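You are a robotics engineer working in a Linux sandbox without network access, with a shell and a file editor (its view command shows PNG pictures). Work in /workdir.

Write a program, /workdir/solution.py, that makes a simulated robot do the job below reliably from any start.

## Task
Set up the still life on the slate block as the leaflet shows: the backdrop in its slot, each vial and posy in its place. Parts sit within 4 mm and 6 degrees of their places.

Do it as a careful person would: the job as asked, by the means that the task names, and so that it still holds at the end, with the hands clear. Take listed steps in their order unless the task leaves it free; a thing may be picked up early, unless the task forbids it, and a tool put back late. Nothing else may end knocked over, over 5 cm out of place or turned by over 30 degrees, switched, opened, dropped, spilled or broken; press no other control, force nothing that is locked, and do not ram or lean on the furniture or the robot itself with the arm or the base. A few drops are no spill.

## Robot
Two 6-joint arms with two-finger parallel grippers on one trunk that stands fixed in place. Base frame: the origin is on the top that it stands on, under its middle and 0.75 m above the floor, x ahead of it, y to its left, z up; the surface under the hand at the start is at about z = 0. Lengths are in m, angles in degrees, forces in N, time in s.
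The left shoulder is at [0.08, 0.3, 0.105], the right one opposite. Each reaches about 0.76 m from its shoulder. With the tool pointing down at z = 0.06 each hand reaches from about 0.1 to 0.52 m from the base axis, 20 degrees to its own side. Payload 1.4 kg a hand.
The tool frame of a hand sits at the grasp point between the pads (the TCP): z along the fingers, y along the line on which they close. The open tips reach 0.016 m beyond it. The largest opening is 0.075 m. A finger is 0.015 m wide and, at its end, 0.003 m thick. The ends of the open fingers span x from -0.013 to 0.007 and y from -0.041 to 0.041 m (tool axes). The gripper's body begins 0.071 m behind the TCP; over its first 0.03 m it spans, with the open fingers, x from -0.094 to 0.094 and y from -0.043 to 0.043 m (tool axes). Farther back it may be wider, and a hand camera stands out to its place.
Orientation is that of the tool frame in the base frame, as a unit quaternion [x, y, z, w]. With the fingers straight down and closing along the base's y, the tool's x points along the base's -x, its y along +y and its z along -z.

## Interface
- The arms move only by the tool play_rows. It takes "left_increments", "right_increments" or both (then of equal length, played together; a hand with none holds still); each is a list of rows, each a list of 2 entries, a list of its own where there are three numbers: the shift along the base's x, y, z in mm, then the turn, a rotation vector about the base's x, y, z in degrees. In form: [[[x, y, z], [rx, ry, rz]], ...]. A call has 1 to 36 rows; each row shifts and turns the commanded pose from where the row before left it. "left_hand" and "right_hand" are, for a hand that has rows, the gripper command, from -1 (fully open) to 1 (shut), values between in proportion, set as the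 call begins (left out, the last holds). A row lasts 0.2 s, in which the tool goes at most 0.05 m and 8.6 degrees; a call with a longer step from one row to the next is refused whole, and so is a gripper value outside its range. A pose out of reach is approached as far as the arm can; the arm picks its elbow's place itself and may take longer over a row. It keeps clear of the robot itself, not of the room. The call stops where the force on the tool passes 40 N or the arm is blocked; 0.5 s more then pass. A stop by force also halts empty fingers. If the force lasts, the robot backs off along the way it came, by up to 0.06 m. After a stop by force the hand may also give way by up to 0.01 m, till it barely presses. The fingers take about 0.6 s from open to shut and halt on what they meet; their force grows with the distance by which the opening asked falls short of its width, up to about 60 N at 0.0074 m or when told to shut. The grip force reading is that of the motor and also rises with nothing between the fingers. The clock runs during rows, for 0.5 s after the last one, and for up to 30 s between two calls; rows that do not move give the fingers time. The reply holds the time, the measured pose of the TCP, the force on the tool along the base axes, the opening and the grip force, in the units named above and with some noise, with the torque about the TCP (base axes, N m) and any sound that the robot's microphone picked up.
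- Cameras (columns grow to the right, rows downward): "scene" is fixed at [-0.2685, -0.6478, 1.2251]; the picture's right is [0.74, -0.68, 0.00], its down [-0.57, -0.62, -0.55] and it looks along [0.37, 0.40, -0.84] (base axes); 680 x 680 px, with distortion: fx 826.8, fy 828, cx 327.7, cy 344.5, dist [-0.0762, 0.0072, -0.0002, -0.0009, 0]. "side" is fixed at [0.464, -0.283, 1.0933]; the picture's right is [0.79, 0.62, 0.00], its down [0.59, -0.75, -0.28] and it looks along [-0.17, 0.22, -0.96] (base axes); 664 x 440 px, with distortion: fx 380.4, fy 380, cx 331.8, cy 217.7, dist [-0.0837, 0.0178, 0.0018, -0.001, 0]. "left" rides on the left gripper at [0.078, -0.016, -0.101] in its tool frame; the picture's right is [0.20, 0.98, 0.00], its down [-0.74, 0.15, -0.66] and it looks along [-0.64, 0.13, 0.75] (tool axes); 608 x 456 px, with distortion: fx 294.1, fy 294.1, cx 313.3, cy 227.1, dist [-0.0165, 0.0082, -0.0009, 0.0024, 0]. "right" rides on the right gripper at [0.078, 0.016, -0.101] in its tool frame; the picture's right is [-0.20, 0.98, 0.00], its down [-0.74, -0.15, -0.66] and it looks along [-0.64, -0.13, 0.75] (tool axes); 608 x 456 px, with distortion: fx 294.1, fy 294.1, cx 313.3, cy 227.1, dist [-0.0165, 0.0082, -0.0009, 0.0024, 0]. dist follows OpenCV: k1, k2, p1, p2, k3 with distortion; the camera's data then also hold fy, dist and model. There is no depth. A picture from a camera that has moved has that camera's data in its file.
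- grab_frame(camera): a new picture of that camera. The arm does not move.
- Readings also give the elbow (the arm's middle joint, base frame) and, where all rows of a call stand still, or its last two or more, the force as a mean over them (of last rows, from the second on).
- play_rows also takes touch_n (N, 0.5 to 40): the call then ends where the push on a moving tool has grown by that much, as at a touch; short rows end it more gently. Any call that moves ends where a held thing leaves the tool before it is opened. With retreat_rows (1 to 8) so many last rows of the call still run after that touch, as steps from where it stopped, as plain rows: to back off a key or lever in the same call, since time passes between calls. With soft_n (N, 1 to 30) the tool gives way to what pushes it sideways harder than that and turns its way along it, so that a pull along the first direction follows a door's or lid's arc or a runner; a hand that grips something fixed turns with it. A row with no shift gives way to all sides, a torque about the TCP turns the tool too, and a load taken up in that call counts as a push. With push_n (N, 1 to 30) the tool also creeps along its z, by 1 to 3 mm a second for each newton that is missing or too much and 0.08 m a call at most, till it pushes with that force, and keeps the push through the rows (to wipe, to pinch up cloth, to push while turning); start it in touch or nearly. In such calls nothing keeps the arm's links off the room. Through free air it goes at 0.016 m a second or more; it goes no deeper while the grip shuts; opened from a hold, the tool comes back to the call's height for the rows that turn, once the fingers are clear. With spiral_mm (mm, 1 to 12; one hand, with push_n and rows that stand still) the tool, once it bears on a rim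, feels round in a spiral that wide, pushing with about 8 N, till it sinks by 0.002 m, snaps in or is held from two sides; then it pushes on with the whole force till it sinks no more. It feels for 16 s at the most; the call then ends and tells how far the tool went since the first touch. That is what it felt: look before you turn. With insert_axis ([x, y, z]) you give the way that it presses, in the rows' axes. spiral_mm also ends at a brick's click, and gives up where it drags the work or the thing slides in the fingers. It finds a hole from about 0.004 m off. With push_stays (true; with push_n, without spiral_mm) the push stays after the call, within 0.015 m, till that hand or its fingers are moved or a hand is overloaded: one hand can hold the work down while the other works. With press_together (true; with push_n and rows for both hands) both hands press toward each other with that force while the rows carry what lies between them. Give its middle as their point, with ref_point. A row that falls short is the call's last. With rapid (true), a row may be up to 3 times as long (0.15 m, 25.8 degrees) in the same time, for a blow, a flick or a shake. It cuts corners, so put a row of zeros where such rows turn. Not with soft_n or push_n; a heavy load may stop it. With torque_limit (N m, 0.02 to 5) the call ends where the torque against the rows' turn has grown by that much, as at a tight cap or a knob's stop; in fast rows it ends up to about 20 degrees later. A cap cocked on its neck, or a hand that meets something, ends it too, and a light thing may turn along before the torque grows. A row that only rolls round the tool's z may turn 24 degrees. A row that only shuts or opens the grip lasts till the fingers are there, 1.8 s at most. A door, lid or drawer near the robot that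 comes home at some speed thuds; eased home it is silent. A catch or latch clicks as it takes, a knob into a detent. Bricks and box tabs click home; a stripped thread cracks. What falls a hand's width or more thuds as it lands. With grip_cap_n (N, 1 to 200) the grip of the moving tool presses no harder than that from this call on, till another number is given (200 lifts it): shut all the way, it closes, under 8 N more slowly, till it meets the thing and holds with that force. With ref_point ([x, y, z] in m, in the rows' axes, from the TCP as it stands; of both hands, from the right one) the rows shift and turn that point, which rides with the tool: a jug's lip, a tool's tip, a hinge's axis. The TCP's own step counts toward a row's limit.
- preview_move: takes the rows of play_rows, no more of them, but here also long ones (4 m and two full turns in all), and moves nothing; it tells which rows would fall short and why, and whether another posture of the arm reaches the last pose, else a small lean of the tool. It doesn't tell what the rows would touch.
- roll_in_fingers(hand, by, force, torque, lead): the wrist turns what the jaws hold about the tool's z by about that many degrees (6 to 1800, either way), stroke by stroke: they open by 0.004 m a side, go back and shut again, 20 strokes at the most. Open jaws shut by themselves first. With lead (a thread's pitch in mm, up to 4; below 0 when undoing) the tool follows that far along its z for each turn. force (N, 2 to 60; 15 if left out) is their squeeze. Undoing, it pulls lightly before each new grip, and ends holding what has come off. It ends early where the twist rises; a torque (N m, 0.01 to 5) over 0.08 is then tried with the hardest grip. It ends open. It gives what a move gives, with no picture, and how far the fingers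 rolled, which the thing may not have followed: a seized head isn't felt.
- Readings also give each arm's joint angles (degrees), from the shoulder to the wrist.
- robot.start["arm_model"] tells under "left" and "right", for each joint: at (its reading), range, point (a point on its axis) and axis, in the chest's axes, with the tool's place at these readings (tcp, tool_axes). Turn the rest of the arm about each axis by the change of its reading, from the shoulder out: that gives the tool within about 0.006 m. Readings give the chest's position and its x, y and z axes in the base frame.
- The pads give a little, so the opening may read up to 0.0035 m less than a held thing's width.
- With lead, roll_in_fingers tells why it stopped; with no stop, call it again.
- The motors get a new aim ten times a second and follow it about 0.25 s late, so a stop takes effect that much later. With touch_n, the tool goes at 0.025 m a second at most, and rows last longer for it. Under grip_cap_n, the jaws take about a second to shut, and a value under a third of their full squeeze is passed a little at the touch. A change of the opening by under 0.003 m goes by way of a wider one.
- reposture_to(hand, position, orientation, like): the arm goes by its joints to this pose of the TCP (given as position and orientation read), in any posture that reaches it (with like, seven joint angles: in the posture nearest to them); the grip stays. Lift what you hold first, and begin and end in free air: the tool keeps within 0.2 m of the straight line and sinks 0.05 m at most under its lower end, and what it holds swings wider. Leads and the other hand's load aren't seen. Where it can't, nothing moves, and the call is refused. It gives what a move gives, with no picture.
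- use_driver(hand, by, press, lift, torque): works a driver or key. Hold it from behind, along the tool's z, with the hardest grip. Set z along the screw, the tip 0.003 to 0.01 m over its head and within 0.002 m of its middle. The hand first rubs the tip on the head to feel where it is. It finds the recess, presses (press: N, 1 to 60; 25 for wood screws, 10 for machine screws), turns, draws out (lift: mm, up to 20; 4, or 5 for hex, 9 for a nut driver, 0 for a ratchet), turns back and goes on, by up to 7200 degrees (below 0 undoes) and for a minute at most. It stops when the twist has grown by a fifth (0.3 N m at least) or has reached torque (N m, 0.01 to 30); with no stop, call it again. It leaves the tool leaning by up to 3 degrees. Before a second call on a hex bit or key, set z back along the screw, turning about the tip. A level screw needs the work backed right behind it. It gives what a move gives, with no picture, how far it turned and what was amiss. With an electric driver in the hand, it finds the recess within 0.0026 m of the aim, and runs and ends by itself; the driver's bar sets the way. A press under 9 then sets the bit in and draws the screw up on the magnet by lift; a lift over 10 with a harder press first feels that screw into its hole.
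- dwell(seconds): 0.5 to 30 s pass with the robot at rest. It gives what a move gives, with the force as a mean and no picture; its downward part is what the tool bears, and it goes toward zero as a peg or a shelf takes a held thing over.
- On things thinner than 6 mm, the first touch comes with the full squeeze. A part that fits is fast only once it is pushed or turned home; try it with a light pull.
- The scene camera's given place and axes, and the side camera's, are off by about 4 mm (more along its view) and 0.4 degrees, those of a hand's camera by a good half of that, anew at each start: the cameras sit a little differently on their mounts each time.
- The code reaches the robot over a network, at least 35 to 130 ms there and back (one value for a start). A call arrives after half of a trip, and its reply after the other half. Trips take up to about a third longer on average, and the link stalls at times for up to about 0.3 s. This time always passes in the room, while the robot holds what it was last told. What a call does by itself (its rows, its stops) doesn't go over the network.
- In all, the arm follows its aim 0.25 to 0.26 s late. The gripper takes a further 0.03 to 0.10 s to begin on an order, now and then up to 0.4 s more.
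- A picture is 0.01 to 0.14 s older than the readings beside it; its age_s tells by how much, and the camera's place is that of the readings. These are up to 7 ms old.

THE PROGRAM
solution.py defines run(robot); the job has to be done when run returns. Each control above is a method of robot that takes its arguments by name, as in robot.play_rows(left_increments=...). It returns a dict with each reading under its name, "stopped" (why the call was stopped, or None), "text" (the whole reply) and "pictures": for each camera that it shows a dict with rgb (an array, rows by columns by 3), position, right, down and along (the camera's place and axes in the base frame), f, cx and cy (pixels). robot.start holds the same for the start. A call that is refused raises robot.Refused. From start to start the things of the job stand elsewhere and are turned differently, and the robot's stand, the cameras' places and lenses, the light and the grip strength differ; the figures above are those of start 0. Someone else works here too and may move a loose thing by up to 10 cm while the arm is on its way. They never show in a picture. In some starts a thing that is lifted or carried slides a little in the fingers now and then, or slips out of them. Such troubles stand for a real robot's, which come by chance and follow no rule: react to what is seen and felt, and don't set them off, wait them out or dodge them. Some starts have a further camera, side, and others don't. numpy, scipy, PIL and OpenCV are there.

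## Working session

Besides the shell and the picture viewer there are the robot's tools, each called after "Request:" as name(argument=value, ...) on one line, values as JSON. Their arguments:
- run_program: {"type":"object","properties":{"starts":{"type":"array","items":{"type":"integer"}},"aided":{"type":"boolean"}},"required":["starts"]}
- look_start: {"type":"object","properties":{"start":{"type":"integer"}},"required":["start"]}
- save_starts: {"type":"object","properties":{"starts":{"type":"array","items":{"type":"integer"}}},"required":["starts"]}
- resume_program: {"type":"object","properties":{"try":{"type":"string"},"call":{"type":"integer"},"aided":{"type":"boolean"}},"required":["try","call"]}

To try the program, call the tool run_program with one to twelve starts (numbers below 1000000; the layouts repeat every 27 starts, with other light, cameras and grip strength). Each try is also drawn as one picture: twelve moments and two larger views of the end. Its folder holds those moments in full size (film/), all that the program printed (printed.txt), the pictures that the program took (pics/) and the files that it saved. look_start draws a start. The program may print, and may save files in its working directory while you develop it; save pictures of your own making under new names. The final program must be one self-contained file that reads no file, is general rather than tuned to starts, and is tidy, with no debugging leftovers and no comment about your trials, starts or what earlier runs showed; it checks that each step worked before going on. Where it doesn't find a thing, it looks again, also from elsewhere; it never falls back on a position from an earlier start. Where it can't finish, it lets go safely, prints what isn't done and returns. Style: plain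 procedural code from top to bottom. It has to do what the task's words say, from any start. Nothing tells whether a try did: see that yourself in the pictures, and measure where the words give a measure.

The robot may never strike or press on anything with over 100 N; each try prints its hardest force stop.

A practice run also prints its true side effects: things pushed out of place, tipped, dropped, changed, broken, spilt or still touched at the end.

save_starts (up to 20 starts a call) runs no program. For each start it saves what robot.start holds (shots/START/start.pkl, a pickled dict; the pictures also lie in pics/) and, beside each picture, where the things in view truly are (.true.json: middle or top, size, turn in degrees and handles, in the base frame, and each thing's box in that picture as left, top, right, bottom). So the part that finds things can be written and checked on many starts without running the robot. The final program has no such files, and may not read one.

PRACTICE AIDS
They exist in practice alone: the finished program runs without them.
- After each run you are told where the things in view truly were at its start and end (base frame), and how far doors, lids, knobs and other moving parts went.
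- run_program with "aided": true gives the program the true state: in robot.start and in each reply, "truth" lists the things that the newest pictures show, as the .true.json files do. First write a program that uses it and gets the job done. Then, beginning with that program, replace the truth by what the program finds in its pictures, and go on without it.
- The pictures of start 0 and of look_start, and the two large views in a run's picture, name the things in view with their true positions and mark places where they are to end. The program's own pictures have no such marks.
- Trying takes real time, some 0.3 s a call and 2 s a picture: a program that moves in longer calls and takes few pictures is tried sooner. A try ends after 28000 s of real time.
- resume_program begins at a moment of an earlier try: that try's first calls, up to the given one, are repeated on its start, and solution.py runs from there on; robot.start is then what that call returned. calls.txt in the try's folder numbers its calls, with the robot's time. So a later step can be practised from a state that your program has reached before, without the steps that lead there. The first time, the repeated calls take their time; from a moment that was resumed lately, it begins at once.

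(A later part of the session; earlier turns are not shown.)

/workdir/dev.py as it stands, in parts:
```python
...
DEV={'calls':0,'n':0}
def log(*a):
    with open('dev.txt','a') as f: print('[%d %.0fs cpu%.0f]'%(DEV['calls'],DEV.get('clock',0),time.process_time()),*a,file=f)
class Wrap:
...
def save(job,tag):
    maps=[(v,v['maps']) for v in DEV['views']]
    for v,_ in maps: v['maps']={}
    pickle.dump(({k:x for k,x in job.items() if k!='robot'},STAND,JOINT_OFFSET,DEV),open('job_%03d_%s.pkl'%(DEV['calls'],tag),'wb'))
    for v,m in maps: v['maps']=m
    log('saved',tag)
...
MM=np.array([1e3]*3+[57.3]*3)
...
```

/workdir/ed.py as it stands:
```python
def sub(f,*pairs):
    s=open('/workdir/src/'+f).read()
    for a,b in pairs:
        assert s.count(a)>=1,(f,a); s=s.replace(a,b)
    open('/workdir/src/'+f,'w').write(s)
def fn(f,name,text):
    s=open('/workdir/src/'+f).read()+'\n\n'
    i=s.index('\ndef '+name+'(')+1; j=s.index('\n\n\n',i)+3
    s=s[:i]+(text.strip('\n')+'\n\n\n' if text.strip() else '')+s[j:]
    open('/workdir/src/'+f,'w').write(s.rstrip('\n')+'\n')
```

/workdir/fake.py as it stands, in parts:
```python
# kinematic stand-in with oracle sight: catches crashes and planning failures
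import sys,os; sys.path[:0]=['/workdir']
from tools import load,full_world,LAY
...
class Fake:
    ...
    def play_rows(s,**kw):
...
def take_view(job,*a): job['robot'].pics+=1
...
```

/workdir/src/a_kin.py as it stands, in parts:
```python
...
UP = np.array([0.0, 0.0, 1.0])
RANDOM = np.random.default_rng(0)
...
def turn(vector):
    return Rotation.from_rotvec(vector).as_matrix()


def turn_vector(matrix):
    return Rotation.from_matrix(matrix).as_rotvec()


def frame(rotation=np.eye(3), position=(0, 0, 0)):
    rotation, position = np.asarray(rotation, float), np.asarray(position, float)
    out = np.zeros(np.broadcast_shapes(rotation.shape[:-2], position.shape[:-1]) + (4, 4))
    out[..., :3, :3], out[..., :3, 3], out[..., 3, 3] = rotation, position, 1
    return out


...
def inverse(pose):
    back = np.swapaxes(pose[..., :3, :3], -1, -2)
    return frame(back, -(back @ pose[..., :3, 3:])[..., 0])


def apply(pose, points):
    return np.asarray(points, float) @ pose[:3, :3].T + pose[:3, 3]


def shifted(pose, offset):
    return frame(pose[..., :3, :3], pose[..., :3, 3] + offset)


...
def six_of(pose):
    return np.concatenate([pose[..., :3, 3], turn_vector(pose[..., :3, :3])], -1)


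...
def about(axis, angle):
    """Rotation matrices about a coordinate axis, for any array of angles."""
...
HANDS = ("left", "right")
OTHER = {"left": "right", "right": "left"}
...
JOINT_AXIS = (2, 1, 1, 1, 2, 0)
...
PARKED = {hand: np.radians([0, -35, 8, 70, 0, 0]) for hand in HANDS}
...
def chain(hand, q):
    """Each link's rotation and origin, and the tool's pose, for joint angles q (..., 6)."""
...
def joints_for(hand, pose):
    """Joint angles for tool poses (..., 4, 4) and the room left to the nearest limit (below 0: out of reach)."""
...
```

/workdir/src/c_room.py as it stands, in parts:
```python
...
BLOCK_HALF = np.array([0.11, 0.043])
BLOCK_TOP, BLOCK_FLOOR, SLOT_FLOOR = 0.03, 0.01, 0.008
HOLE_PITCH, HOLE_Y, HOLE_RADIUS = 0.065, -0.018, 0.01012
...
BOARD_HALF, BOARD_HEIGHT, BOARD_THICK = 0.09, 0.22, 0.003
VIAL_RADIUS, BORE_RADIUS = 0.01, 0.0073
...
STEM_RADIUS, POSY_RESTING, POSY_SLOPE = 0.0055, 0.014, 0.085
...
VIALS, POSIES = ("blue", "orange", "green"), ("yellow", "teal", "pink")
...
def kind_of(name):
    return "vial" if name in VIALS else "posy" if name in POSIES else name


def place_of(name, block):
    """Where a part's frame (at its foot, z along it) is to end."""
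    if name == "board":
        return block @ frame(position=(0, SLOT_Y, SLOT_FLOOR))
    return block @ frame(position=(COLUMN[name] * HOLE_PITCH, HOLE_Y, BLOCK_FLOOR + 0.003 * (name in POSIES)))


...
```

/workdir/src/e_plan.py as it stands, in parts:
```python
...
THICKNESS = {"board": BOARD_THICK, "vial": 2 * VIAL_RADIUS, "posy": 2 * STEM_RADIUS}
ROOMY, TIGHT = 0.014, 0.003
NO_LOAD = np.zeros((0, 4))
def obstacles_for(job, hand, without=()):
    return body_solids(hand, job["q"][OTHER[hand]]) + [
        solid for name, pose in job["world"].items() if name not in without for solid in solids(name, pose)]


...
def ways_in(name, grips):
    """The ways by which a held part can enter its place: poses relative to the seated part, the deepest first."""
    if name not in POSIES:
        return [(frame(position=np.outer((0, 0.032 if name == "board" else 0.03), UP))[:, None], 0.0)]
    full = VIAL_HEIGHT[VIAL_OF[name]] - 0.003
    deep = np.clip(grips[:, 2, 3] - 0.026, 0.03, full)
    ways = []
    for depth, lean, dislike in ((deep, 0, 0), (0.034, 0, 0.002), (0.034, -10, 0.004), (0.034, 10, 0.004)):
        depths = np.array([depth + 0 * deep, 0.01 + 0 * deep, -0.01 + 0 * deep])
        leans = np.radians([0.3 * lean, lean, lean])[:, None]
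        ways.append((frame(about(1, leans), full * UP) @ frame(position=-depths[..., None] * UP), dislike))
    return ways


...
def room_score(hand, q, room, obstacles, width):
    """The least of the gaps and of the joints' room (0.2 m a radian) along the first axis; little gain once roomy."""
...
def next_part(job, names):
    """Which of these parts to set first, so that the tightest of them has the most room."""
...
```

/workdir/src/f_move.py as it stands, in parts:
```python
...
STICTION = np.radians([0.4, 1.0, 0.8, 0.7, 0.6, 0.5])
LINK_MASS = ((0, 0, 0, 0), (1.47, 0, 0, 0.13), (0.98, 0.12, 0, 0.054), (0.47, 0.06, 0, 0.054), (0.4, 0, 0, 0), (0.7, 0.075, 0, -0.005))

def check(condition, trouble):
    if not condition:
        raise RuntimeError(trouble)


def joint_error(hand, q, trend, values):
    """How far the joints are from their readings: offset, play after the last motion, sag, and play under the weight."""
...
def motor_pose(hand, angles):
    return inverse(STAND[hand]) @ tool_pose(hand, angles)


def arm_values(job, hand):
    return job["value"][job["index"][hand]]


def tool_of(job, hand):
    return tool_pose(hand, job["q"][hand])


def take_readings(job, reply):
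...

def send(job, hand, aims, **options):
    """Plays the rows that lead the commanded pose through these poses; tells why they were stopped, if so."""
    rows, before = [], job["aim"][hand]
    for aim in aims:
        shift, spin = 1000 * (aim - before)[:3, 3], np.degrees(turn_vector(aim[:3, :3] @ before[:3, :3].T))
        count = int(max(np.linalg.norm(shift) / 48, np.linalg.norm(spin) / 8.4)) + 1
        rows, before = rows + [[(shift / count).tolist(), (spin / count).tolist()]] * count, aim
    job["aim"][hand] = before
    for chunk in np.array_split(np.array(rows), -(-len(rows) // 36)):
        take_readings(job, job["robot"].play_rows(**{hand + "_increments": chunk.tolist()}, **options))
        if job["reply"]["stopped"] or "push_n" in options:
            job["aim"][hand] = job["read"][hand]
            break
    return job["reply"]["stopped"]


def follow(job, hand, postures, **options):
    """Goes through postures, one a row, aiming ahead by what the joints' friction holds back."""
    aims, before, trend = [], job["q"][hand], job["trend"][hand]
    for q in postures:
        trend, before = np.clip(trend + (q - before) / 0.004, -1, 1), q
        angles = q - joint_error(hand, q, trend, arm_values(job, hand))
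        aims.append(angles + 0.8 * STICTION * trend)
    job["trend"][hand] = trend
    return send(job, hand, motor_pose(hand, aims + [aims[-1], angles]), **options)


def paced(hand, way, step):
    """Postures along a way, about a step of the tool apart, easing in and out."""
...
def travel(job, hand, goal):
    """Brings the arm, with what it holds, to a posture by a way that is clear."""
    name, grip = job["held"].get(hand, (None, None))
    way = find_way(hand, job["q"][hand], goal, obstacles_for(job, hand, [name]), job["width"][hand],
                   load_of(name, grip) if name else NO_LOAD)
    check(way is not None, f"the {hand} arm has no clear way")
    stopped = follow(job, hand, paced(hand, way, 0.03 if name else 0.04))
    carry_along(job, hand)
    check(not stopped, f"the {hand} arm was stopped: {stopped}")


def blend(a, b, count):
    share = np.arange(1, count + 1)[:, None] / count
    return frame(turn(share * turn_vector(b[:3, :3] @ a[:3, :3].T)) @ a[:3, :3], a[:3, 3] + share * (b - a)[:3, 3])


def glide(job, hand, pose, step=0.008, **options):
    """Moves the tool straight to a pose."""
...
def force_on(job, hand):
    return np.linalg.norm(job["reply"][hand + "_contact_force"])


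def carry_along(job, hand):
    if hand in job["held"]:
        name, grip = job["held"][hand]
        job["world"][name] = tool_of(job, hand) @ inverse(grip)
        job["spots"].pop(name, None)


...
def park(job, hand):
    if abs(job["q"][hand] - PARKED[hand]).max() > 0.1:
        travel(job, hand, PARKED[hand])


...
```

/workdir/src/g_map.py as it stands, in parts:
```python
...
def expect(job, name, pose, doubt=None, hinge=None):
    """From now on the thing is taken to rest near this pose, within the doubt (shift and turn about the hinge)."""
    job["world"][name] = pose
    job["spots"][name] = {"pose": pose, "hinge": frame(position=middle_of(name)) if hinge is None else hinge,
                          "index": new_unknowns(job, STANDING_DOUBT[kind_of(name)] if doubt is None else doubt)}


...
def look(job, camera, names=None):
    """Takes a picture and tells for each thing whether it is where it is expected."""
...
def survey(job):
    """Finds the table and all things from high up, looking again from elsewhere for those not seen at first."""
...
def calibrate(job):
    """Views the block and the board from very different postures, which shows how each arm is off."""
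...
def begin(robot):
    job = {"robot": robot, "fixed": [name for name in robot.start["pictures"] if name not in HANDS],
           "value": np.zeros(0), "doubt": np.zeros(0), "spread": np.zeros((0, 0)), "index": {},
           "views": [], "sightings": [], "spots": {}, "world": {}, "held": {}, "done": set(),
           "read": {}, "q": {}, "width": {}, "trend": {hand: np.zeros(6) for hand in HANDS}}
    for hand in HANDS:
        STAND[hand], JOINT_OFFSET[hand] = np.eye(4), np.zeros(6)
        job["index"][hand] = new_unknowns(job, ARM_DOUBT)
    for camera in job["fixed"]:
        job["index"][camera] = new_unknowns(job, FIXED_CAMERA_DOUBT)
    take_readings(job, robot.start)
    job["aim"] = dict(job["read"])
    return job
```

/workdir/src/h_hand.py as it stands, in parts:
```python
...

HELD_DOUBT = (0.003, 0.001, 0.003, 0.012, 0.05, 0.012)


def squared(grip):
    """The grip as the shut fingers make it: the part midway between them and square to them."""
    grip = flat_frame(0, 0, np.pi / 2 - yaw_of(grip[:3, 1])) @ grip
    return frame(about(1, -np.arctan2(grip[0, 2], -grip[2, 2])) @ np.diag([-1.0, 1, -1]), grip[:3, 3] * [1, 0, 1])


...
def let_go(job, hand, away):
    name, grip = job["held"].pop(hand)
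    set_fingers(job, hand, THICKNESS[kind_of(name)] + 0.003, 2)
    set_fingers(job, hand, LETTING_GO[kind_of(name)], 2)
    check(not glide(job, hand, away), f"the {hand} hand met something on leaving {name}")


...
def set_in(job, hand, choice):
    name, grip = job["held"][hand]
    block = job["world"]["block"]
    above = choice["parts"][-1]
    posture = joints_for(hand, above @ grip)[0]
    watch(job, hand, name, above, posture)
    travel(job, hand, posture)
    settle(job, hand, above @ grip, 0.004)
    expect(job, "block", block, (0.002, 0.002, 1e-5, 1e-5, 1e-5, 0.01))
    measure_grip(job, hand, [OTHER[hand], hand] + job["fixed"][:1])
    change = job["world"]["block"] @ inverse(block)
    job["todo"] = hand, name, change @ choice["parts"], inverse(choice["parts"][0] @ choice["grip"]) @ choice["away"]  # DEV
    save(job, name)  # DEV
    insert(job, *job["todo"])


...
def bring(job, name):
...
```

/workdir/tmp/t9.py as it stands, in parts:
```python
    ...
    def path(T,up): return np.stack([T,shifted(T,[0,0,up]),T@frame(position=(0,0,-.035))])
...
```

```bash
cd /workdir
cat > tmp/e1.py <<'EOF'
import sys; sys.path.insert(0,'/workdir')
from ed import *
sub('c_room.py',("BLOCK_TOP, BLOCK_FLOOR, SLOT_FLOOR = 0.03, 0.01, 0.008","BLOCK_TOP, BLOCK_FLOOR = 0.03, 0.008"),("SLOT_Y, SLOT_FLOOR","SLOT_Y, BLOCK_FLOOR"))
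sub('e_plan.py',('(0, 0.032 if name == "board" else 0.03)','(0, BLOCK_TOP - BLOCK_FLOOR + HOVER)'),("-0.01 + 0 * deep","-HOVER + 0 * deep"),("ROOMY, TIGHT = 0.014, 0.003","ROOMY, TIGHT, HOVER = 0.014, 0.003, 0.01"))
sub('f_move.py',("LINK_MASS = (","STIFFNESS = np.array([80, 80, 80, 10, 10, 10.0])\nLINK_MASS = ("),
 ("        angles = q - joint_error(hand, q, trend, arm_values(job, hand))\n","        angles = q - joint_error(hand, q, trend, arm_values(job, hand)) + job[\"droop\"][hand]\n"),
 ('    stopped = follow(job, hand, paced(hand, way, 0.03 if name else 0.04))','    job["droop"][hand] *= abs(goal - job["q"][hand]).max() < 0.5\n    stopped = follow(job, hand, paced(hand, way, 0.03 if name else 0.04))'))
fn('f_move.py','send','''
def send(job, hand, aims, **options):
    """Plays the rows that lead the commanded pose through these poses; tells why they were stopped, if so."""
    rows, before = [], job["aim"][hand]
    for aim in aims:
        shift, spin = 1000 * (aim - before)[:3, 3], np.degrees(turn_vector(aim[:3, :3] @ before[:3, :3].T))
        count = int(max(np.linalg.norm(shift) / 48, np.linalg.norm(spin) / 8.4)) + 1
        shift, spin = (shift / count).round(1), (spin / count).round(2)
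        rows += [[shift, spin]] * count
        before = frame(turn(np.radians(count * spin)) @ before[:3, :3], before[:3, 3] + 0.001 * count * shift)
    job["aim"][hand] = before
    for chunk in np.array_split(np.array(rows), -(-len(rows) // 36)):
        take_readings(job, job["robot"].play_rows(**{hand + "_increments": chunk.tolist()}, **options))
        if job["reply"]["stopped"]:
            job["aim"][hand] = job["read"][hand]
            break
    return job["reply"]["stopped"]
''')
fn('f_move.py','settle','''
def settle(job, hand, pose, tolerance=0.0015, sway=1.5, point=(0, 0, 0)):
    """Frees the joints from their friction by a fading sway about the pose, until a point of the tool rests there."""
    q = joints_for(hand, pose)[0]
    job["trend"][hand] = np.zeros(6)
    angles = q - joint_error(hand, q, 0, arm_values(job, hand))
    for gain in (0.6, 0.5, 0.4, 0.3, 0.3):
        sizes = np.arange(sway, 0.25, -0.17)
        sizes = np.r_[np.repeat(sizes * (-1) ** np.arange(len(sizes))[::-1], 2), 0]
        check(not send(job, hand, motor_pose(hand, angles + job["droop"][hand] + np.outer(sizes, SWAY))), f"the {hand} hand is hemmed in")
        job["droop"][hand] = np.clip(job["droop"][hand] + gain * (q - job["q"][hand]), -DROOP, DROOP)
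        tool, sway = tool_of(job, hand), min(sway, 1.3)
        miss = np.r_[(apply(tool, point) - apply(pose, point)) * [1, 1, 0.5], 0.08 * six_of(inverse(pose) @ tool)[3:]]
        if np.linalg.norm(miss) < tolerance or force_on(job, hand) > 7:
            break
    carry_along(job, hand)


def bear(job, hand, poses, points, forces):
    """Leads the tool through poses, swaying against the joints' friction, while it presses with forces at points."""
    q = joints_for(hand, poses)[0]
    rotations, origins, _ = chain(hand, q)
    torques = np.stack([(np.cross(rotation[:, :, axis], points - origin) * forces).sum(1)
                        for rotation, origin, axis in zip(rotations, origins, JOINT_AXIS)], 1)
    sizes = np.resize([1, 1, -1, -1], len(q)) * np.minimum(np.arange(len(q))[::-1] / 3, 1)
    job["trend"][hand] = np.zeros(6)
    angles = q - joint_error(hand, q[-1], 0, arm_values(job, hand)) + job["droop"][hand]
    check(not send(job, hand, motor_pose(hand, angles + torques / STIFFNESS + np.outer(sizes, SWAY))), f"the {hand} hand is blocked")
    carry_along(job, hand)
''')
sub('f_move.py',("STIFFNESS = ","SWAY = STICTION * [1, 1, -1, 1, 1, 1]\nDROOP = np.radians([0.5, 0.8, 0.8, 2, 2, 2])\nSTIFFNESS = "))
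sub('g_map.py',('"trend": {hand: np.zeros(6) for hand in HANDS}}','"trend": {hand: np.zeros(6) for hand in HANDS},\n           "droop": {hand: np.zeros(6) for hand in HANDS}}'))
fn('h_hand.py','insert','''
def entries(job, hand, mouth):
    """Ways to offer the held part edge first: (poses from the first touch till it is upright, that edge, its heading)."""
    name, grip = job["held"][hand]
    obstacles, found = obstacles_for(job, hand, [name]), []
    for angle in np.radians(np.arange(45, 405, 90 if name == "board" else 45)):
        way = np.array([np.cos(angle), np.sin(angle), 0])
        edge, behind, lean = (way * np.r_[size, 0] * (np.sqrt(2) if name == "board" else 1) for size in ENTRY[kind_of(name)])
        for share in (1, 0.6, 0.3):
            tilted = turn(share * np.cross(UP, lean))
            poses = mouth @ frame([tilted, tilted, np.eye(3)], [edge - behind, edge - 0.002 * UP, edge - 0.006 * UP]) @ frame(position=-edge)
            score = room_score(hand, *joints_for(hand, poses @ grip), obstacles, job["width"][hand])
            found.append((min(score, 0.01) * (0.5 + share) + 0.01 * score, poses, edge, mouth[:3, :3] @ way))
    found.sort(key=lambda entry: -entry[0])
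    return [entry[1:] for entry in found if entry[0] >= found[0][0] - 0.004]


def offer(job, hand, poses, edge, heading):
    """Dips the part's leading edge into the opening, slides it to the far rim and raises the part upright."""
    name, grip = job["held"][hand]
    settle(job, hand, shifted(poses[0], 0.006 * UP) @ grip, 0.0013, 1.3, apply(inverse(grip), edge))
    log("  hover", (six_of(inverse(poses[0] @ frame(position=edge)) @ job["world"][name] @ frame(position=edge)) * MM).round(1))  # DEV
    parts = np.concatenate([blend(shifted(poses[0], 0.006 * UP), poses[0], 6), blend(poses[0], poses[1], 10), blend(poses[1], poses[2], 12)])
    ahead, down = (np.interp(np.arange(28), (2, 6, 14, 22, 27), sizes) for sizes in ((0, 0, 1, 1, 0), (0, 0.7, 1, 1, 1)))
    forward, downward = PRESS[kind_of(name)]
    bear(job, hand, parts @ grip, (parts @ np.r_[edge, 1])[:, :3], np.outer(forward * ahead, heading) - np.outer(downward * down, UP))
    return depth_of(job, name, poses[2]) > -0.001


def depth_of(job, name, pose):
    return -apply(inverse(pose), job["world"][name][:3, 3])[2]


def insert(job, hand, name, parts, leave):
    grip = job["held"][hand][1]
    mouth = parts[-1] @ frame(position=-HOVER * UP)
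    ways = entries(job, hand, mouth)
    for attempt in range(6):
        entered = offer(job, hand, *ways[attempt and RANDOM.integers(len(ways))])
        log("  offer", entered, len(ways), (six_of(inverse(mouth) @ job["world"][name]) * MM).round(1))  # DEV
        if entered:
            steps = [mouth @ frame(position=-0.008 * UP), *parts[-2::-1]]
            line = np.concatenate([blend(a, b, int(np.linalg.norm((a - b)[:3, 3]) / 0.003) + 3) for a, b in zip(steps, steps[1:])] + [parts[[0] * 5]])
            bear(job, hand, line @ grip, line[:, :3, 3], -UP * (name not in POSIES))
            log("  deep", (six_of(inverse(parts[0]) @ job["world"][name]) * MM).round(1))  # DEV
            if depth_of(job, name, parts[0]) > -0.005:
                break
        glide(job, hand, parts[-1] @ grip, 0.004)
    else:
        check(False, f"{name} doesn't go in")
    look(job, OTHER[hand])
    let_go(job, hand, tool_of(job, hand) @ leave)
    job["world"][name] = place_of(name, job["world"]["block"])
    for camera in [OTHER[hand], hand] + job["fixed"]:
        look(job, camera)
    job["done"].add(name)
''')
sub('h_hand.py',("HELD_DOUBT = (0.003, 0.001, 0.003, 0.012, 0.05, 0.012)\n",'''HELD_DOUBT = (0.003, 0.001, 0.003, 0.012, 0.05, 0.012)

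# How a part is offered to its opening, along its x and y: its leading edge, how far short that touches down, its lean.
ENTRY = {"board": ((BOARD_HALF, BOARD_THICK / 2), (0.005, 0.0018), (0.04, 0.09)),
         "vial": ((VIAL_RADIUS,) * 2, (0.003, 0.003), (0.17, 0.17)), "posy": ((STEM_RADIUS,) * 2, (0.0007, 0.0007), (0.06, 0.06))}
PRESS = {"board": (1.5, 1.5), "vial": (1.2, 1.5), "posy": (0.6, 1.0)}
'''),("    expect(job, \"block\", block,","    job[\"near\"] = 1  # DEV\n    expect(job, \"block\", block,"))
sub('h_hand.py',('    job["near"] = 1  # DEV\n',''))
EOF
python tmp/e1.py && python build.py dev.py tmp/x2.py && sed -i "/push_n' in kw/d" fake.py && OMP_NUM_THREADS=1 python fake.py v 10 2>&1 | cut -c1-150 | grep -v "miss\|measured" | head -60
```

```text
10 clock 556 pics 93 cpu 14 plans 7 []
PLAN board 0.02 right (-80,140,50) None
  hover [-0.1 -0.3  6.   0.1 -0.   0. ]
  offer True 8 [ -8.1   7.7 -13.9   0.9   1.9  -0.3]
  deep [-4.7  2.4 -5.7  0.7  1.  -0.2]
PLAN blue 0.019 right (-2,62,-45) None
  hover [-0.6 -0.8  5.7  0.  -0.   0. ]
  offer True 12 [ 4.2  1.8 -8.6 -0.3 -0.6  0.1]
  deep [ 2.9  1.4 -5.   0.6 -1.   0.1]
PLAN orange 0.019 right (-1,73,60) None
  hover [0.6 0.9 5.8 0.  0.  0. ]
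  offer True 11 [ -8.3  -3.  -13.7  -0.    1.4   0.1]
  deep [-5.9 -1.4 -6.7 -0.5  1.5  0.2]
PLAN green 0.01 left (-2,46,-45) None
  hover [ 0.6  0.6  5.8 -0.1  0.   0. ]
  offer True 7 [  2.   -2.4 -12.7  -0.   -1.8  -0.1]
  deep [ 2.  -2.2 -7.5 -0.9 -1.  -0.2]
PLAN yellow 0.017 right (-6,104,82) None
  hover [-0.3  0.   5.9  0.   0.   0. ]
  offer True 16 [ -4.8   0.  -14.7  -1.    1.9   0.4]
  deep [ 0.  -1.3  0.7 -0.  -0.2 -0.2]
PLAN teal 0.017 right (-6,104,82) None
  hover [0.4 0.2 5.9 0.  0.  0. ]
  offer True 12 [ -6.6   1.  -16.    0.2   1.5   0.1]
  deep [ 0.1  0.6 -0.2  0.1  0.1  0.1]
PLAN pink 0.017 right (-6,104,82) None
  hover [ 0.3 -0.1  6.   0.   0.   0. ]
  offer True 12 [ -4.5   6.2 -13.7   1.2   0.9   0.2]
  deep [ 0.2  0.5 -0.2  0.1  0.1  0.1]
```

Request:
run_program(starts=[10])

```text
start 10: the program ran to its end; ended at 332 s after 113 calls; force stops 0; side effects: sl backdrop is still touched; picture: runs/011_start10/film.png
truly, at the start (base frame, m): slate block middle [0.392, -0.129, 0.015], turned -101.0 degrees; backdrop board middle [0.443, 0.134, 0.116], turned -101.0 degrees; short glass vial middle [0.209, -0.085, 0.028], turned -104.0 degrees; pink dried posy middle [0.379, -0.373, 0.02], turned -91.0 degrees; medium glass vial middle [0.265, -0.217, 0.036], turned 162.0 degrees; yellow dried posy middle [0.309, -0.372, 0.02], turned -91.0 degrees; tall glass vial middle [0.306, 0.199, 0.044], turned -119.0 degrees; teal dried posy middle [0.449, -0.374, 0.02], turned -91.0 degrees; stem rest middle [0.381, -0.298, 0.007], turned -91.0 degrees; slotted block middle [0.445, 0.134, 0.013], turned -101.0 degrees; still life leaflet middle [0.617, -0.163, 0.133], turned -93.0 degrees; clear pane middle [0.276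, 0.663, 0.095], turned -90.0 degrees; slotted block middle [0.277, 0.663, 0.013], turned -90.0 degrees
truly, at the end (base frame, m): slate block middle [0.392, -0.129, 0.015], turned -101.0 degrees; backdrop board middle [0.422, -0.137, 0.147], turned -101.0 degrees; short glass vial middle [0.209, -0.085, 0.028], turned -104.0 degrees; pink dried posy middle [0.379, -0.373, 0.02], turned -91.0 degrees; medium glass vial middle [0.265, -0.217, 0.036], turned 162.0 degrees; yellow dried posy middle [0.309, -0.372, 0.02], turned -91.0 degrees; tall glass vial middle [0.306, 0.199, 0.044], turned -119.0 degrees; teal dried posy middle [0.449, -0.374, 0.02], turned -91.0 degrees; stem rest middle [0.381, -0.298, 0.007], turned -91.0 degrees; still life leaflet middle [0.617, -0.163, 0.133], turned -93.0 degrees; slotted block middle [0.444, 0.134, 0.013], turned -101.0 degrees
(most recent call last):
  File "solution.py", line 1653, in run
    if name not in job['done']: bring(job,name)
                                ~~~~~^^^^^^^^^^
  File "solution.py", line 1593, in bring
    set_in(job, hand, choice)
    ~~~~~~^^^^^^^^^^^^^^^^^^^
  File "solution.py", line 1503, in set_in
    insert(job, *job["todo"])
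    ~~~~~~^^^^^^^^^^^^^^^^^^^
  File "solution.py", line 1554, in insert
    check(False, f"{name} doesn't go in")
    ~~~~~^^^^^^^^^^^^^^^^^^^^^^^^^^^^^^^^
  File "solution.py", line 963, in check
    raise RuntimeError(trouble)
RuntimeError: board doesn't go in
```

```bash
cd /workdir && cut -c1-170 runs/011_start10/dev.txt
```

```text
[62 163s cpu29] saved cal
[62 163s cpu30] PLAN board 0.02 right (-80,140,50) None
[65 172s cpu30] board verdict 1 change [ 0.1  0.1 -0.1 -0.  -0.  -0. ] away miss [-2.7 -4.6 -0.7 -0.5  0.8 -0.6]
[67 178s cpu30]   glide miss [-2.4 -2.6 -0.5 -0.3  0.4  0.3]
[69 186s cpu30]   settle miss [ 1.3  0.4  0.5 -0.  -0.  -0. ]
[71 188s cpu30]   width 0.0022 53.4 miss [ 1.4  0.4  0.6 -0.  -0.  -0. ]
[78 203s cpu32]   measured [{'board': 1, 'block': 1}, {'board': 1, 'block': 1}, {'board': 1, 'block': 1}] in tool [ 1.79  0.86  1.48  0.64 -0.21  0.37] sd [0.93 0.84 1.05
[78 203s cpu32] saved board
[81 215s cpu32]   hover [-0.1  0.3  5.4  0.1  0.2  0.1]
[82 221s cpu32]   offer True 8 [-8.6 -0.3 -5.3 -1.   2.1 -0.8]
[83 224s cpu32]   deep [-3.1 -0.6 18.8 -1.1  0.  -0.9]
[85 229s cpu32]   hover [-0.5 -1.3  7.1 -0.3 -0.   0.1]
[86 236s cpu32]   offer True 8 [-8.1  0.6 -5.1 -0.5  1.9 -0.8]
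[87 238s cpu32]   deep [-0.9 -0.1 19.1 -0.8 -0.4 -0.9]
[93 258s cpu32]   hover [ 0.6  0.4  6.5 -0.1  0.1  0. ]
[94 264s cpu32]   offer False 8 [ 8.9 -6.9  3.3 -0.6 -2.7  0.4]
[100 284s cpu32]   hover [-1.4 -0.5  7.6 -0.1  0.1 -0.2]
[101 290s cpu32]   offer False 8 [-4.2 -0.6 -4.6 -0.3  1.4 -0.5]
[107 310s cpu32]   hover [-1.8 -1.3  5.3 -0.4  0.3  0.1]
[108 316s cpu32]   offer False 8 [-5.4  0.1 -4.2  0.   1.2 -0.2]
[111 324s cpu32]   hover [-0.1  1.5  7.6 -0.1 -0.   0.2]
[112 331s cpu32]   offer False 8 [ 2.9  1.1 -0.6  0.6 -1.3 -0.1]
[113 332s cpu32] saved end
```

```bash
cd /workdir && cat > tmp/e2.py <<'EOF'
import sys,re; sys.path.insert(0,'/workdir')
from ed import *
s=open('/workdir/src/h_hand.py').read()
i=s.index('# How a part is offered'); j=s.index('\n\n\ndef squared')
s=s[:i]+'''# A part enters its opening edge first. Each stage gives its rows; that edge's offset from its end place (x, y, z in mm);
# the part's lean toward that edge (x, y in degrees); and the push on it (x, y, z in N).
LEADING_EDGE = {"board": (BOARD_HALF, BOARD_THICK / 2), "vial": (VIAL_RADIUS,) * 2, "posy": (STEM_RADIUS,) * 2}
STAGES = {"board": [(0, -5, -1.1, 6, 3.5, 7, 0, 0, 0), (6, -5, -1.1, -2, 3.5, 7, 0, 0, -0.6), (10, -5, 1, -4, 3.5, 7, 0, 1, -1),
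                    (8, 1, 0, -6, 3.5, 0, 1, 0, 0), (10, 1, 0, -12, 0, 0, 1, 0, 0), (2, 0, 0, -12, 0, 0, 0, 0, 0)],
          "vial": [(0, -2.5, -2.5, 5, 10, 10, 0, 0, 0), (6, -2.5, -2.5, -3, 10, 10, 0, 0, -0.7), (12, 1, 1, -5, 10, 10, 1.8, 1.8, -0.5),
                   (12, 1, 1, -10, 0, 0, 0.8, 0.8, -0.5), (4, 0, 0, -12, 0, 0, 0, 0, 0)],
          "posy": [(0, -0.5, -0.5, 6, 3, 3, 0, 0, 0), (6, -0.5, -0.5, -3, 3, 3, 0, 0, 0), (8, 2, 2, -5, 3, 3, 0.5, 0.5, 0),
                   (8, 0, 0, -10, 0, 0, 0, 0, 0), (6, -1, -1, -12, 0, 0, 0, 0, 0)]}'''+s[j:]
open('/workdir/src/h_hand.py','w').write(s)
fn('h_hand.py','entries','''
def entries(job, hand, mouth):
    """The roomiest ways to offer the held part to its opening: row by row its poses, leading edge and push."""
    name, grip = job["held"][hand]
    obstacles, stages, found = obstacles_for(job, hand, [name]), np.array(STAGES[kind_of(name)]), []
    rows = np.array([np.interp(np.arange(stages[:, 0].sum() + 1), stages[:, 0].cumsum(), column) for column in stages.T[1:]]).T
    headings = about(2, np.radians(np.arange(45, 405, 45)))[:, :2, 0]
    for heading in np.sign(headings[::2]) if name == "board" else headings:
        edge, way = np.r_[heading * LEADING_EDGE[kind_of(name)], 0], np.r_[heading, 1]
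        for share in (1, 0.7, 0.4):
            leans = turn(np.cross(UP, np.radians(rows[:, 3:6]) * np.r_[share * heading, 0]))
            edges = mouth @ frame(leans, edge + 0.001 * rows[:, :3] * way)
            poses = edges @ frame(position=-edge)
            score = room_score(hand, *joints_for(hand, poses[::3] @ grip), obstacles, job["width"][hand])
            found.append((min(score, 0.01) * (0.5 + share) + 0.01 * score, poses, edges[:, :3, 3], rows[:, 5:] * way @ mouth[:3, :3].T))
    found.sort(key=lambda entry: -entry[0])
    return [entry[1:] for entry in found if entry[0] >= found[0][0] - 0.0025]
''')
fn('h_hand.py','offer','')
fn('h_hand.py','insert','''
def insert(job, hand, name, parts, leave):
    grip = job["held"][hand][1]
    mouth = parts[-1] @ frame(position=-HOVER * UP)
    ways = entries(job, hand, mouth)
    for attempt in range(6):
        poses, edges, pushes = ways[attempt and RANDOM.integers(len(ways))]
        glide(job, hand, poses[0] @ grip)
        settle(job, hand, poses[0] @ grip, 0.0016, 1.3, apply(inverse(poses[0] @ grip), edges[0]))
        log("  hover", (six_of(inverse(poses[0]) @ job["world"][name]) * MM).round(1), "heading", (apply(inverse(mouth), edges[-1]) * 1000).round(1))  # DEV
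        bear(job, hand, poses[1:] @ grip, edges[1:], pushes[1:])
        log("  offer", len(ways), (six_of(inverse(mouth) @ job["world"][name]) * MM).round(1))  # DEV
        if depth_of(job, name, mouth) > 0.006:
            steps = [poses[-1], *parts[-2::-1]]
            line = np.concatenate([blend(a, b, int(np.linalg.norm((a - b)[:3, 3]) / 0.003) + 2) for a, b in zip(steps, steps[1:])] + [parts[[0] * 5]])
            bear(job, hand, line @ grip, line[:, :3, 3], -UP * (name not in POSIES))
            log("  deep", (six_of(inverse(parts[0]) @ job["world"][name]) * MM).round(1))  # DEV
            if depth_of(job, name, parts[0]) > -0.006:
                break
        glide(job, hand, parts[-1] @ grip, 0.004)
    else:
        log("  FAILED")  # DEV
    look(job, OTHER[hand])
    let_go(job, hand, tool_of(job, hand) @ leave)
    job["world"][name] = place_of(name, job["world"]["block"])
    for camera in [OTHER[hand], hand] + job["fixed"]:
        look(job, camera)
    job["done"].add(name)
''')
sub('f_move.py',("(0.6, 0.5, 0.4, 0.3, 0.3)","(0.6, 0.5, 0.4, 0.3)"))
sub('e_plan.py',("0.01 + 0 * deep","0.014 + 0 * deep"))
EOF
python tmp/e2.py && cat > tmp/x2.py <<'EOF'
def run(robot):
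    job=begin(Wrap(robot))
    try:
        survey(job); calibrate(job); save(job,'cal')
        for names in (('board',),VIALS,POSIES):
            while set(names)-job['done']:
                name=next_part(dict(job,q=PARKED),[n for n in names if n not in job['done']])
                for k in range(3):
                    if name not in job['done']: bring(job,name)
                job['done'].add(name); save(job,'after'+name)
        for h in HANDS: park(job,h)
    except Exception as e:
        log('TROUBLE',traceback.format_exc()[-600:]); print(e)
    for c in job['fixed']+list(HANDS): take_view(job,c)
    save(job,'end')
EOF
python build.py dev.py tmp/x2.py && OMP_NUM_THREADS=1 python fake.py v 10 2>&1 | cut -c1-150 | grep -v "miss\|measured" | head -12
```

```text
10 clock 580 pics 97 cpu 11 plans 7 []
PLAN board 0.02 right (-80,140,50) None
  hover [ 0.2  0.3 -0.   0.1 -0.   0. ] heading [ 90.    1.5 -12. ]
  offer 4 [ 4.5 -0.1 -9.1 -0.  -0.5  0.2]
  deep [-6.2  1.1 -5.5  0.3  1.2 -0.2]
PLAN blue 0.019 right (-2,62,-45) None
  hover [ 0.2 -0.1 -0.2  0.  -0.   0. ] heading [  7.1   7.1 -12. ]
  offer 8 [  1.8   3.  -12.7   0.5  -0.5   0.1]
  deep [ 1.7  2.2 -3.7  0.4 -0.8  0.1]
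PLAN orange 0.019 right (-1,73,60) None
  hover [-0.   0.2 -0.1  0.   0.   0. ] heading [ -7.1  -7.1 -12. ]
  offer 8 [ -2.4  -4.7 -13.   -0.7   0.3  -0.4]
```

Request:
run_program(starts=[10,0,1,3,5,7,8,12], aided=true)

```text
start 10: the simulator could not run this start; take another

start 0: the simulator could not run this start; take another

start 1: the program ran to its end; ended at 727 s after 225 calls; force stops 0; side effects: sl posy yellow is still touched; picture: runs/012_start1/film.png
truly, at the start (base frame, m): slate block middle [0.304, -0.091, 0.015], turned 145.0 degrees; backdrop board middle [0.245, 0.095, 0.116], turned -44.0 degrees; short glass vial middle [0.139, 0.039, 0.028], turned -156.0 degrees; pink dried posy middle [0.475, -0.343, 0.02], turned -36.0 degrees; medium glass vial middle [0.138, -0.102, 0.036], turned 17.0 degrees; yellow dried posy middle [0.434, -0.399, 0.02], turned -36.0 degrees; tall glass vial middle [0.178, 0.076, 0.044], turned -46.0 degrees; teal dried posy middle [0.517, -0.287, 0.02], turned -36.0 degrees; stem rest middle [0.415, -0.299, 0.007], turned -36.0 degrees; slotted block middle [0.247, 0.096, 0.013], turned -44.0 degrees; still life leaflet middle [0.502, 0.066, 0.133], turned -46.0 degrees
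truly, at the end (base frame, m): slate block middle [0.304, -0.091, 0.015], turned 145.0 degrees; backdrop board middle [0.287, -0.114, 0.118], turned -35.0 degrees; short glass vial middle [0.262, -0.039, 0.036], turned 137.0 degrees; pink dried posy middle [0.475, -0.343, 0.02], turned -51.0 degrees; medium glass vial middle [0.368, -0.114, 0.044], turned -72.0 degrees; yellow dried posy middle [0.434, -0.399, 0.021], turned 159.0 degrees; tall glass vial middle [0.314, -0.076, 0.052], turned -51.0 degrees; teal dried posy middle [0.517, -0.287, 0.02], turned -52.0 degrees; stem rest middle [0.415, -0.299, 0.007], turned -36.0 degrees; slotted block middle [0.248, 0.094, 0.013], turned -44.0 degrees; still life leaflet middle [0.502, 0.066, 0.133], turned -46.0 degrees
the right hand didn't get hold of yellow

start 3: the program ran to its end; ended at 138 s after 52 calls; force stops 0; side effects: none; picture: runs/012_start3/film.png
truly, at the start (base frame, m): slate block middle [0.436, -0.149, 0.015], turned 5.0 degrees; backdrop board middle [0.268, 0.134, 0.116], turned -55.0 degrees; short glass vial middle [0.323, -0.288, 0.028], turned 80.0 degrees; pink dried posy middle [0.549, -0.417, 0.02], turned -63.0 degrees; medium glass vial middle [0.294, -0.061, 0.036], turned -83.0 degrees; yellow dried posy middle [0.487, -0.448, 0.02], turned -63.0 degrees; tall glass vial middle [0.18, 0.018, 0.044], turned -47.0 degrees; teal dried posy middle [0.611, -0.385, 0.02], turned -63.0 degrees; slotted block middle [0.27, 0.135, 0.013], turned -55.0 degrees; still life leaflet middle [0.582, 0.034, 0.133], turned -45.0 degrees; stem rest middle [0.515, -0.35, 0.007], turned -63.0 degrees
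truly, at the end (base frame, m): slate block middle [0.436, -0.149, 0.015], turned 5.0 degrees; backdrop board middle [0.268, 0.134, 0.116], turned -55.0 degrees; short glass vial middle [0.323, -0.288, 0.028], turned 80.0 degrees; pink dried posy middle [0.549, -0.417, 0.02], turned -63.0 degrees; medium glass vial middle [0.294, -0.061, 0.036], turned -83.0 degrees; yellow dried posy middle [0.487, -0.448, 0.02], turned -63.0 degrees; tall glass vial middle [0.18, 0.018, 0.044], turned -47.0 degrees; teal dried posy middle [0.611, -0.385, 0.02], turned -63.0 degrees; slotted block middle [0.27, 0.135, 0.013], turned -55.0 degrees
the right arm was stopped: stopped in row 25 (right hand): the arm was blocked; the commanded pose is now the measured one

start 5: the program ran to its end; ended at 645 s after 213 calls; force stops 0; side effects: sl posy yellow is still touched; picture: runs/012_start5/film.png
truly, at the start (base frame, m): slate block middle [0.306, -0.131, 0.015], turned -18.0 degrees; backdrop board middle [0.186, 0.076, 0.116], turned -37.0 degrees; short glass vial middle [0.332, 0.146, 0.028], turned -71.0 degrees; pink dried posy middle [0.411, -0.429, 0.02], turned -44.0 degrees; medium glass vial middle [0.479, -0.195, 0.036], turned -5.0 degrees; yellow dried posy middle [0.362, -0.479, 0.02], turned -44.0 degrees; tall glass vial middle [0.132, -0.011, 0.044], turned -33.0 degrees; teal dried posy middle [0.46, -0.379, 0.02], turned -44.0 degrees; stem rest middle [0.357, -0.377, 0.007], turned -44.0 degrees; slotted block middle [0.187, 0.078, 0.013], turned -37.0 degrees; still life leaflet middle [0.541, 0.001, 0.133], turned -45.0 degrees
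truly, at the end (base frame, m): slate block middle [0.306, -0.131, 0.015], turned -18.0 degrees; backdrop board middle [0.315, -0.101, 0.118], turned -18.0 degrees; short glass vial middle [0.362, -0.169, 0.036], turned 55.0 degrees; pink dried posy middle [0.411, -0.429, 0.02], turned -57.0 degrees; medium glass vial middle [0.238, -0.128, 0.044], turned -6.0 degrees; yellow dried posy middle [0.362, -0.479, 0.021], turned -128.0 degrees; tall glass vial middle [0.3, -0.148, 0.052], turned -37.0 degrees; teal dried posy middle [0.46, -0.379, 0.02], turned -53.0 degrees; stem rest middle [0.357, -0.377, 0.007], turned -44.0 degrees; slotted block middle [0.187, 0.078, 0.013], turned -37.0 degrees
the right hand didn't get hold of yellow

start 7: the program ran to its end; ended at 728 s after 221 calls; force stops 0; side effects: sl backdrop is still touched; sl posy yellow is still touched; picture: runs/012_start7/film.png
truly, at the start (base frame, m): slate block middle [0.247, -0.383, 0.015], turned 129.0 degrees; backdrop board middle [0.221, 0.098, 0.116], turned -67.0 degrees; short glass vial middle [0.385, -0.124, 0.028], turned 90.0 degrees; pink dried posy middle [0.543, -0.274, 0.02], turned -34.0 degrees; medium glass vial middle [0.329, -0.229, 0.036], turned -12.0 degrees; yellow dried posy middle [0.504, -0.333, 0.02], turned -34.0 degrees; tall glass vial middle [0.072, 0.08, 0.044], turned -37.0 degrees; teal dried posy middle [0.582, -0.216, 0.02], turned -34.0 degrees; stem rest middle [0.481, -0.233, 0.007], turned -34.0 degrees; slotted block middle [0.223, 0.099, 0.013], turned -67.0 degrees; still life leaflet middle [0.583, 0.021, 0.133], turned -46.0 degrees
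truly, at the end (base frame, m): slate block middle [0.247, -0.383, 0.015], turned 129.0 degrees; backdrop board middle [0.212, -0.401, 0.135], turned 130.0 degrees; pink dried posy middle [0.543, -0.274, 0.02], turned -50.0 degrees; medium glass vial middle [0.302, -0.422, 0.044], turned -45.0 degrees; yellow dried posy middle [0.504, -0.333, 0.02], turned -166.0 degrees; tall glass vial middle [0.261, -0.371, 0.052], turned 86.0 degrees; teal dried posy middle [0.582, -0.216, 0.02], turned -51.0 degrees; stem rest middle [0.481, -0.233, 0.007], turned -34.0 degrees; slotted block middle [0.221, 0.098, 0.013], turned -66.0 degrees; still life leaflet middle [0.583, 0.021, 0.133], turned -46.0 degrees
the right hand didn't get hold of yellow

start 8: the program ran to its end; ended at 786 s after 236 calls; force stops 0; side effects: sl posy yellow is still touched; picture: runs/012_start8/film.png
truly, at the start (base frame, m): slate block middle [0.316, -0.24, 0.015], turned 173.0 degrees; backdrop board middle [0.45, 0.032, 0.116], turned -118.0 degrees; short glass vial middle [0.332, -0.123, 0.028], turned -56.0 degrees; pink dried posy middle [0.336, -0.427, 0.02], turned -92.0 degrees; medium glass vial middle [0.325, 0.139, 0.036], turned -123.0 degrees; yellow dried posy middle [0.266, -0.425, 0.02], turned -92.0 degrees; tall glass vial middle [0.294, 0.206, 0.044], turned -101.0 degrees; teal dried posy middle [0.405, -0.429, 0.02], turned -92.0 degrees; stem rest middle [0.338, -0.352, 0.007], turned -92.0 degrees; slotted block middle [0.451, 0.031, 0.013], turned -118.0 degrees; clear pane middle [0.276, 0.663, 0.095], turned -90.0 degrees; slotted block middle [0.277, 0.663, 0.013], turned -90.0 degrees
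truly, at the end (base frame, m): slate block middle [0.316, -0.24, 0.015], turned 173.0 degrees; backdrop board middle [0.312, -0.271, 0.118], turned 173.0 degrees; short glass vial middle [0.254, -0.215, 0.036], turned -73.0 degrees; pink dried posy middle [0.336, -0.427, 0.02], turned -93.0 degrees; medium glass vial middle [0.383, -0.231, 0.044], turned 127.0 degrees; yellow dried posy middle [0.265, -0.424, 0.021], turned -60.0 degrees; tall glass vial middle [0.318, -0.223, 0.052], turned -120.0 degrees; teal dried posy middle [0.405, -0.429, 0.02], turned -94.0 degrees; stem rest middle [0.338, -0.352, 0.007], turned -92.0 degrees; clear pane middle [0.276, 0.663, 0.095], turned -90.0 degrees; slotted block middle [0.451, 0.031, 0.013], turned -118.0 degrees; still life leaflet middle [0.629, -0.171, 0.133], turned -90.0 degrees
the right hand didn't get hold of yellow

start 12: the program ran to its end; ended at 725 s after 224 calls; force stops 0; side effects: sl posy yellow is still touched; picture: runs/012_start12/film.png
truly, at the start (base frame, m): slate block middle [0.406, -0.242, 0.015], turned -137.0 degrees; backdrop board middle [0.242, 0.098, 0.116], turned -35.0 degrees; short glass vial middle [0.323, -0.063, 0.028], turned -57.0 degrees; pink dried posy middle [0.602, -0.38, 0.02], turned -37.0 degrees; medium glass vial middle [0.193, -0.151, 0.036], turned -54.0 degrees; yellow dried posy middle [0.561, -0.436, 0.02], turned -37.0 degrees; tall glass vial middle [0.138, 0.0, 0.044], turned -65.0 degrees; teal dried posy middle [0.644, -0.324, 0.02], turned -37.0 degrees; stem rest middle [0.542, -0.336, 0.007], turned -37.0 degrees; slotted block middle [0.243, 0.1, 0.013], turned -35.0 degrees; still life leaflet middle [0.562,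 0.016, 0.133], turned -49.0 degrees
truly, at the end (base frame, m): slate block middle [0.406, -0.242, 0.015], turned -137.0 degrees; backdrop board middle [0.426, -0.266, 0.118], turned -137.0 degrees; short glass vial middle [0.346, -0.273, 0.036], turned -99.0 degrees; pink dried posy middle [0.602, -0.38, 0.02], turned -52.0 degrees; medium glass vial middle [0.441, -0.185, 0.044], turned 170.0 degrees; yellow dried posy middle [0.561, -0.436, 0.021], turned 166.0 degrees; tall glass vial middle [0.394, -0.23, 0.052], turned 104.0 degrees; teal dried posy middle [0.644, -0.324, 0.02], turned -52.0 degrees; stem rest middle [0.542, -0.336, 0.007], turned -37.0 degrees; slotted block middle [0.243, 0.1, 0.013], turned -35.0 degrees; still life leaflet middle [0.562, 0.016, 0.133], turned -49.0 degrees
the right hand didn't get hold of yellow
```

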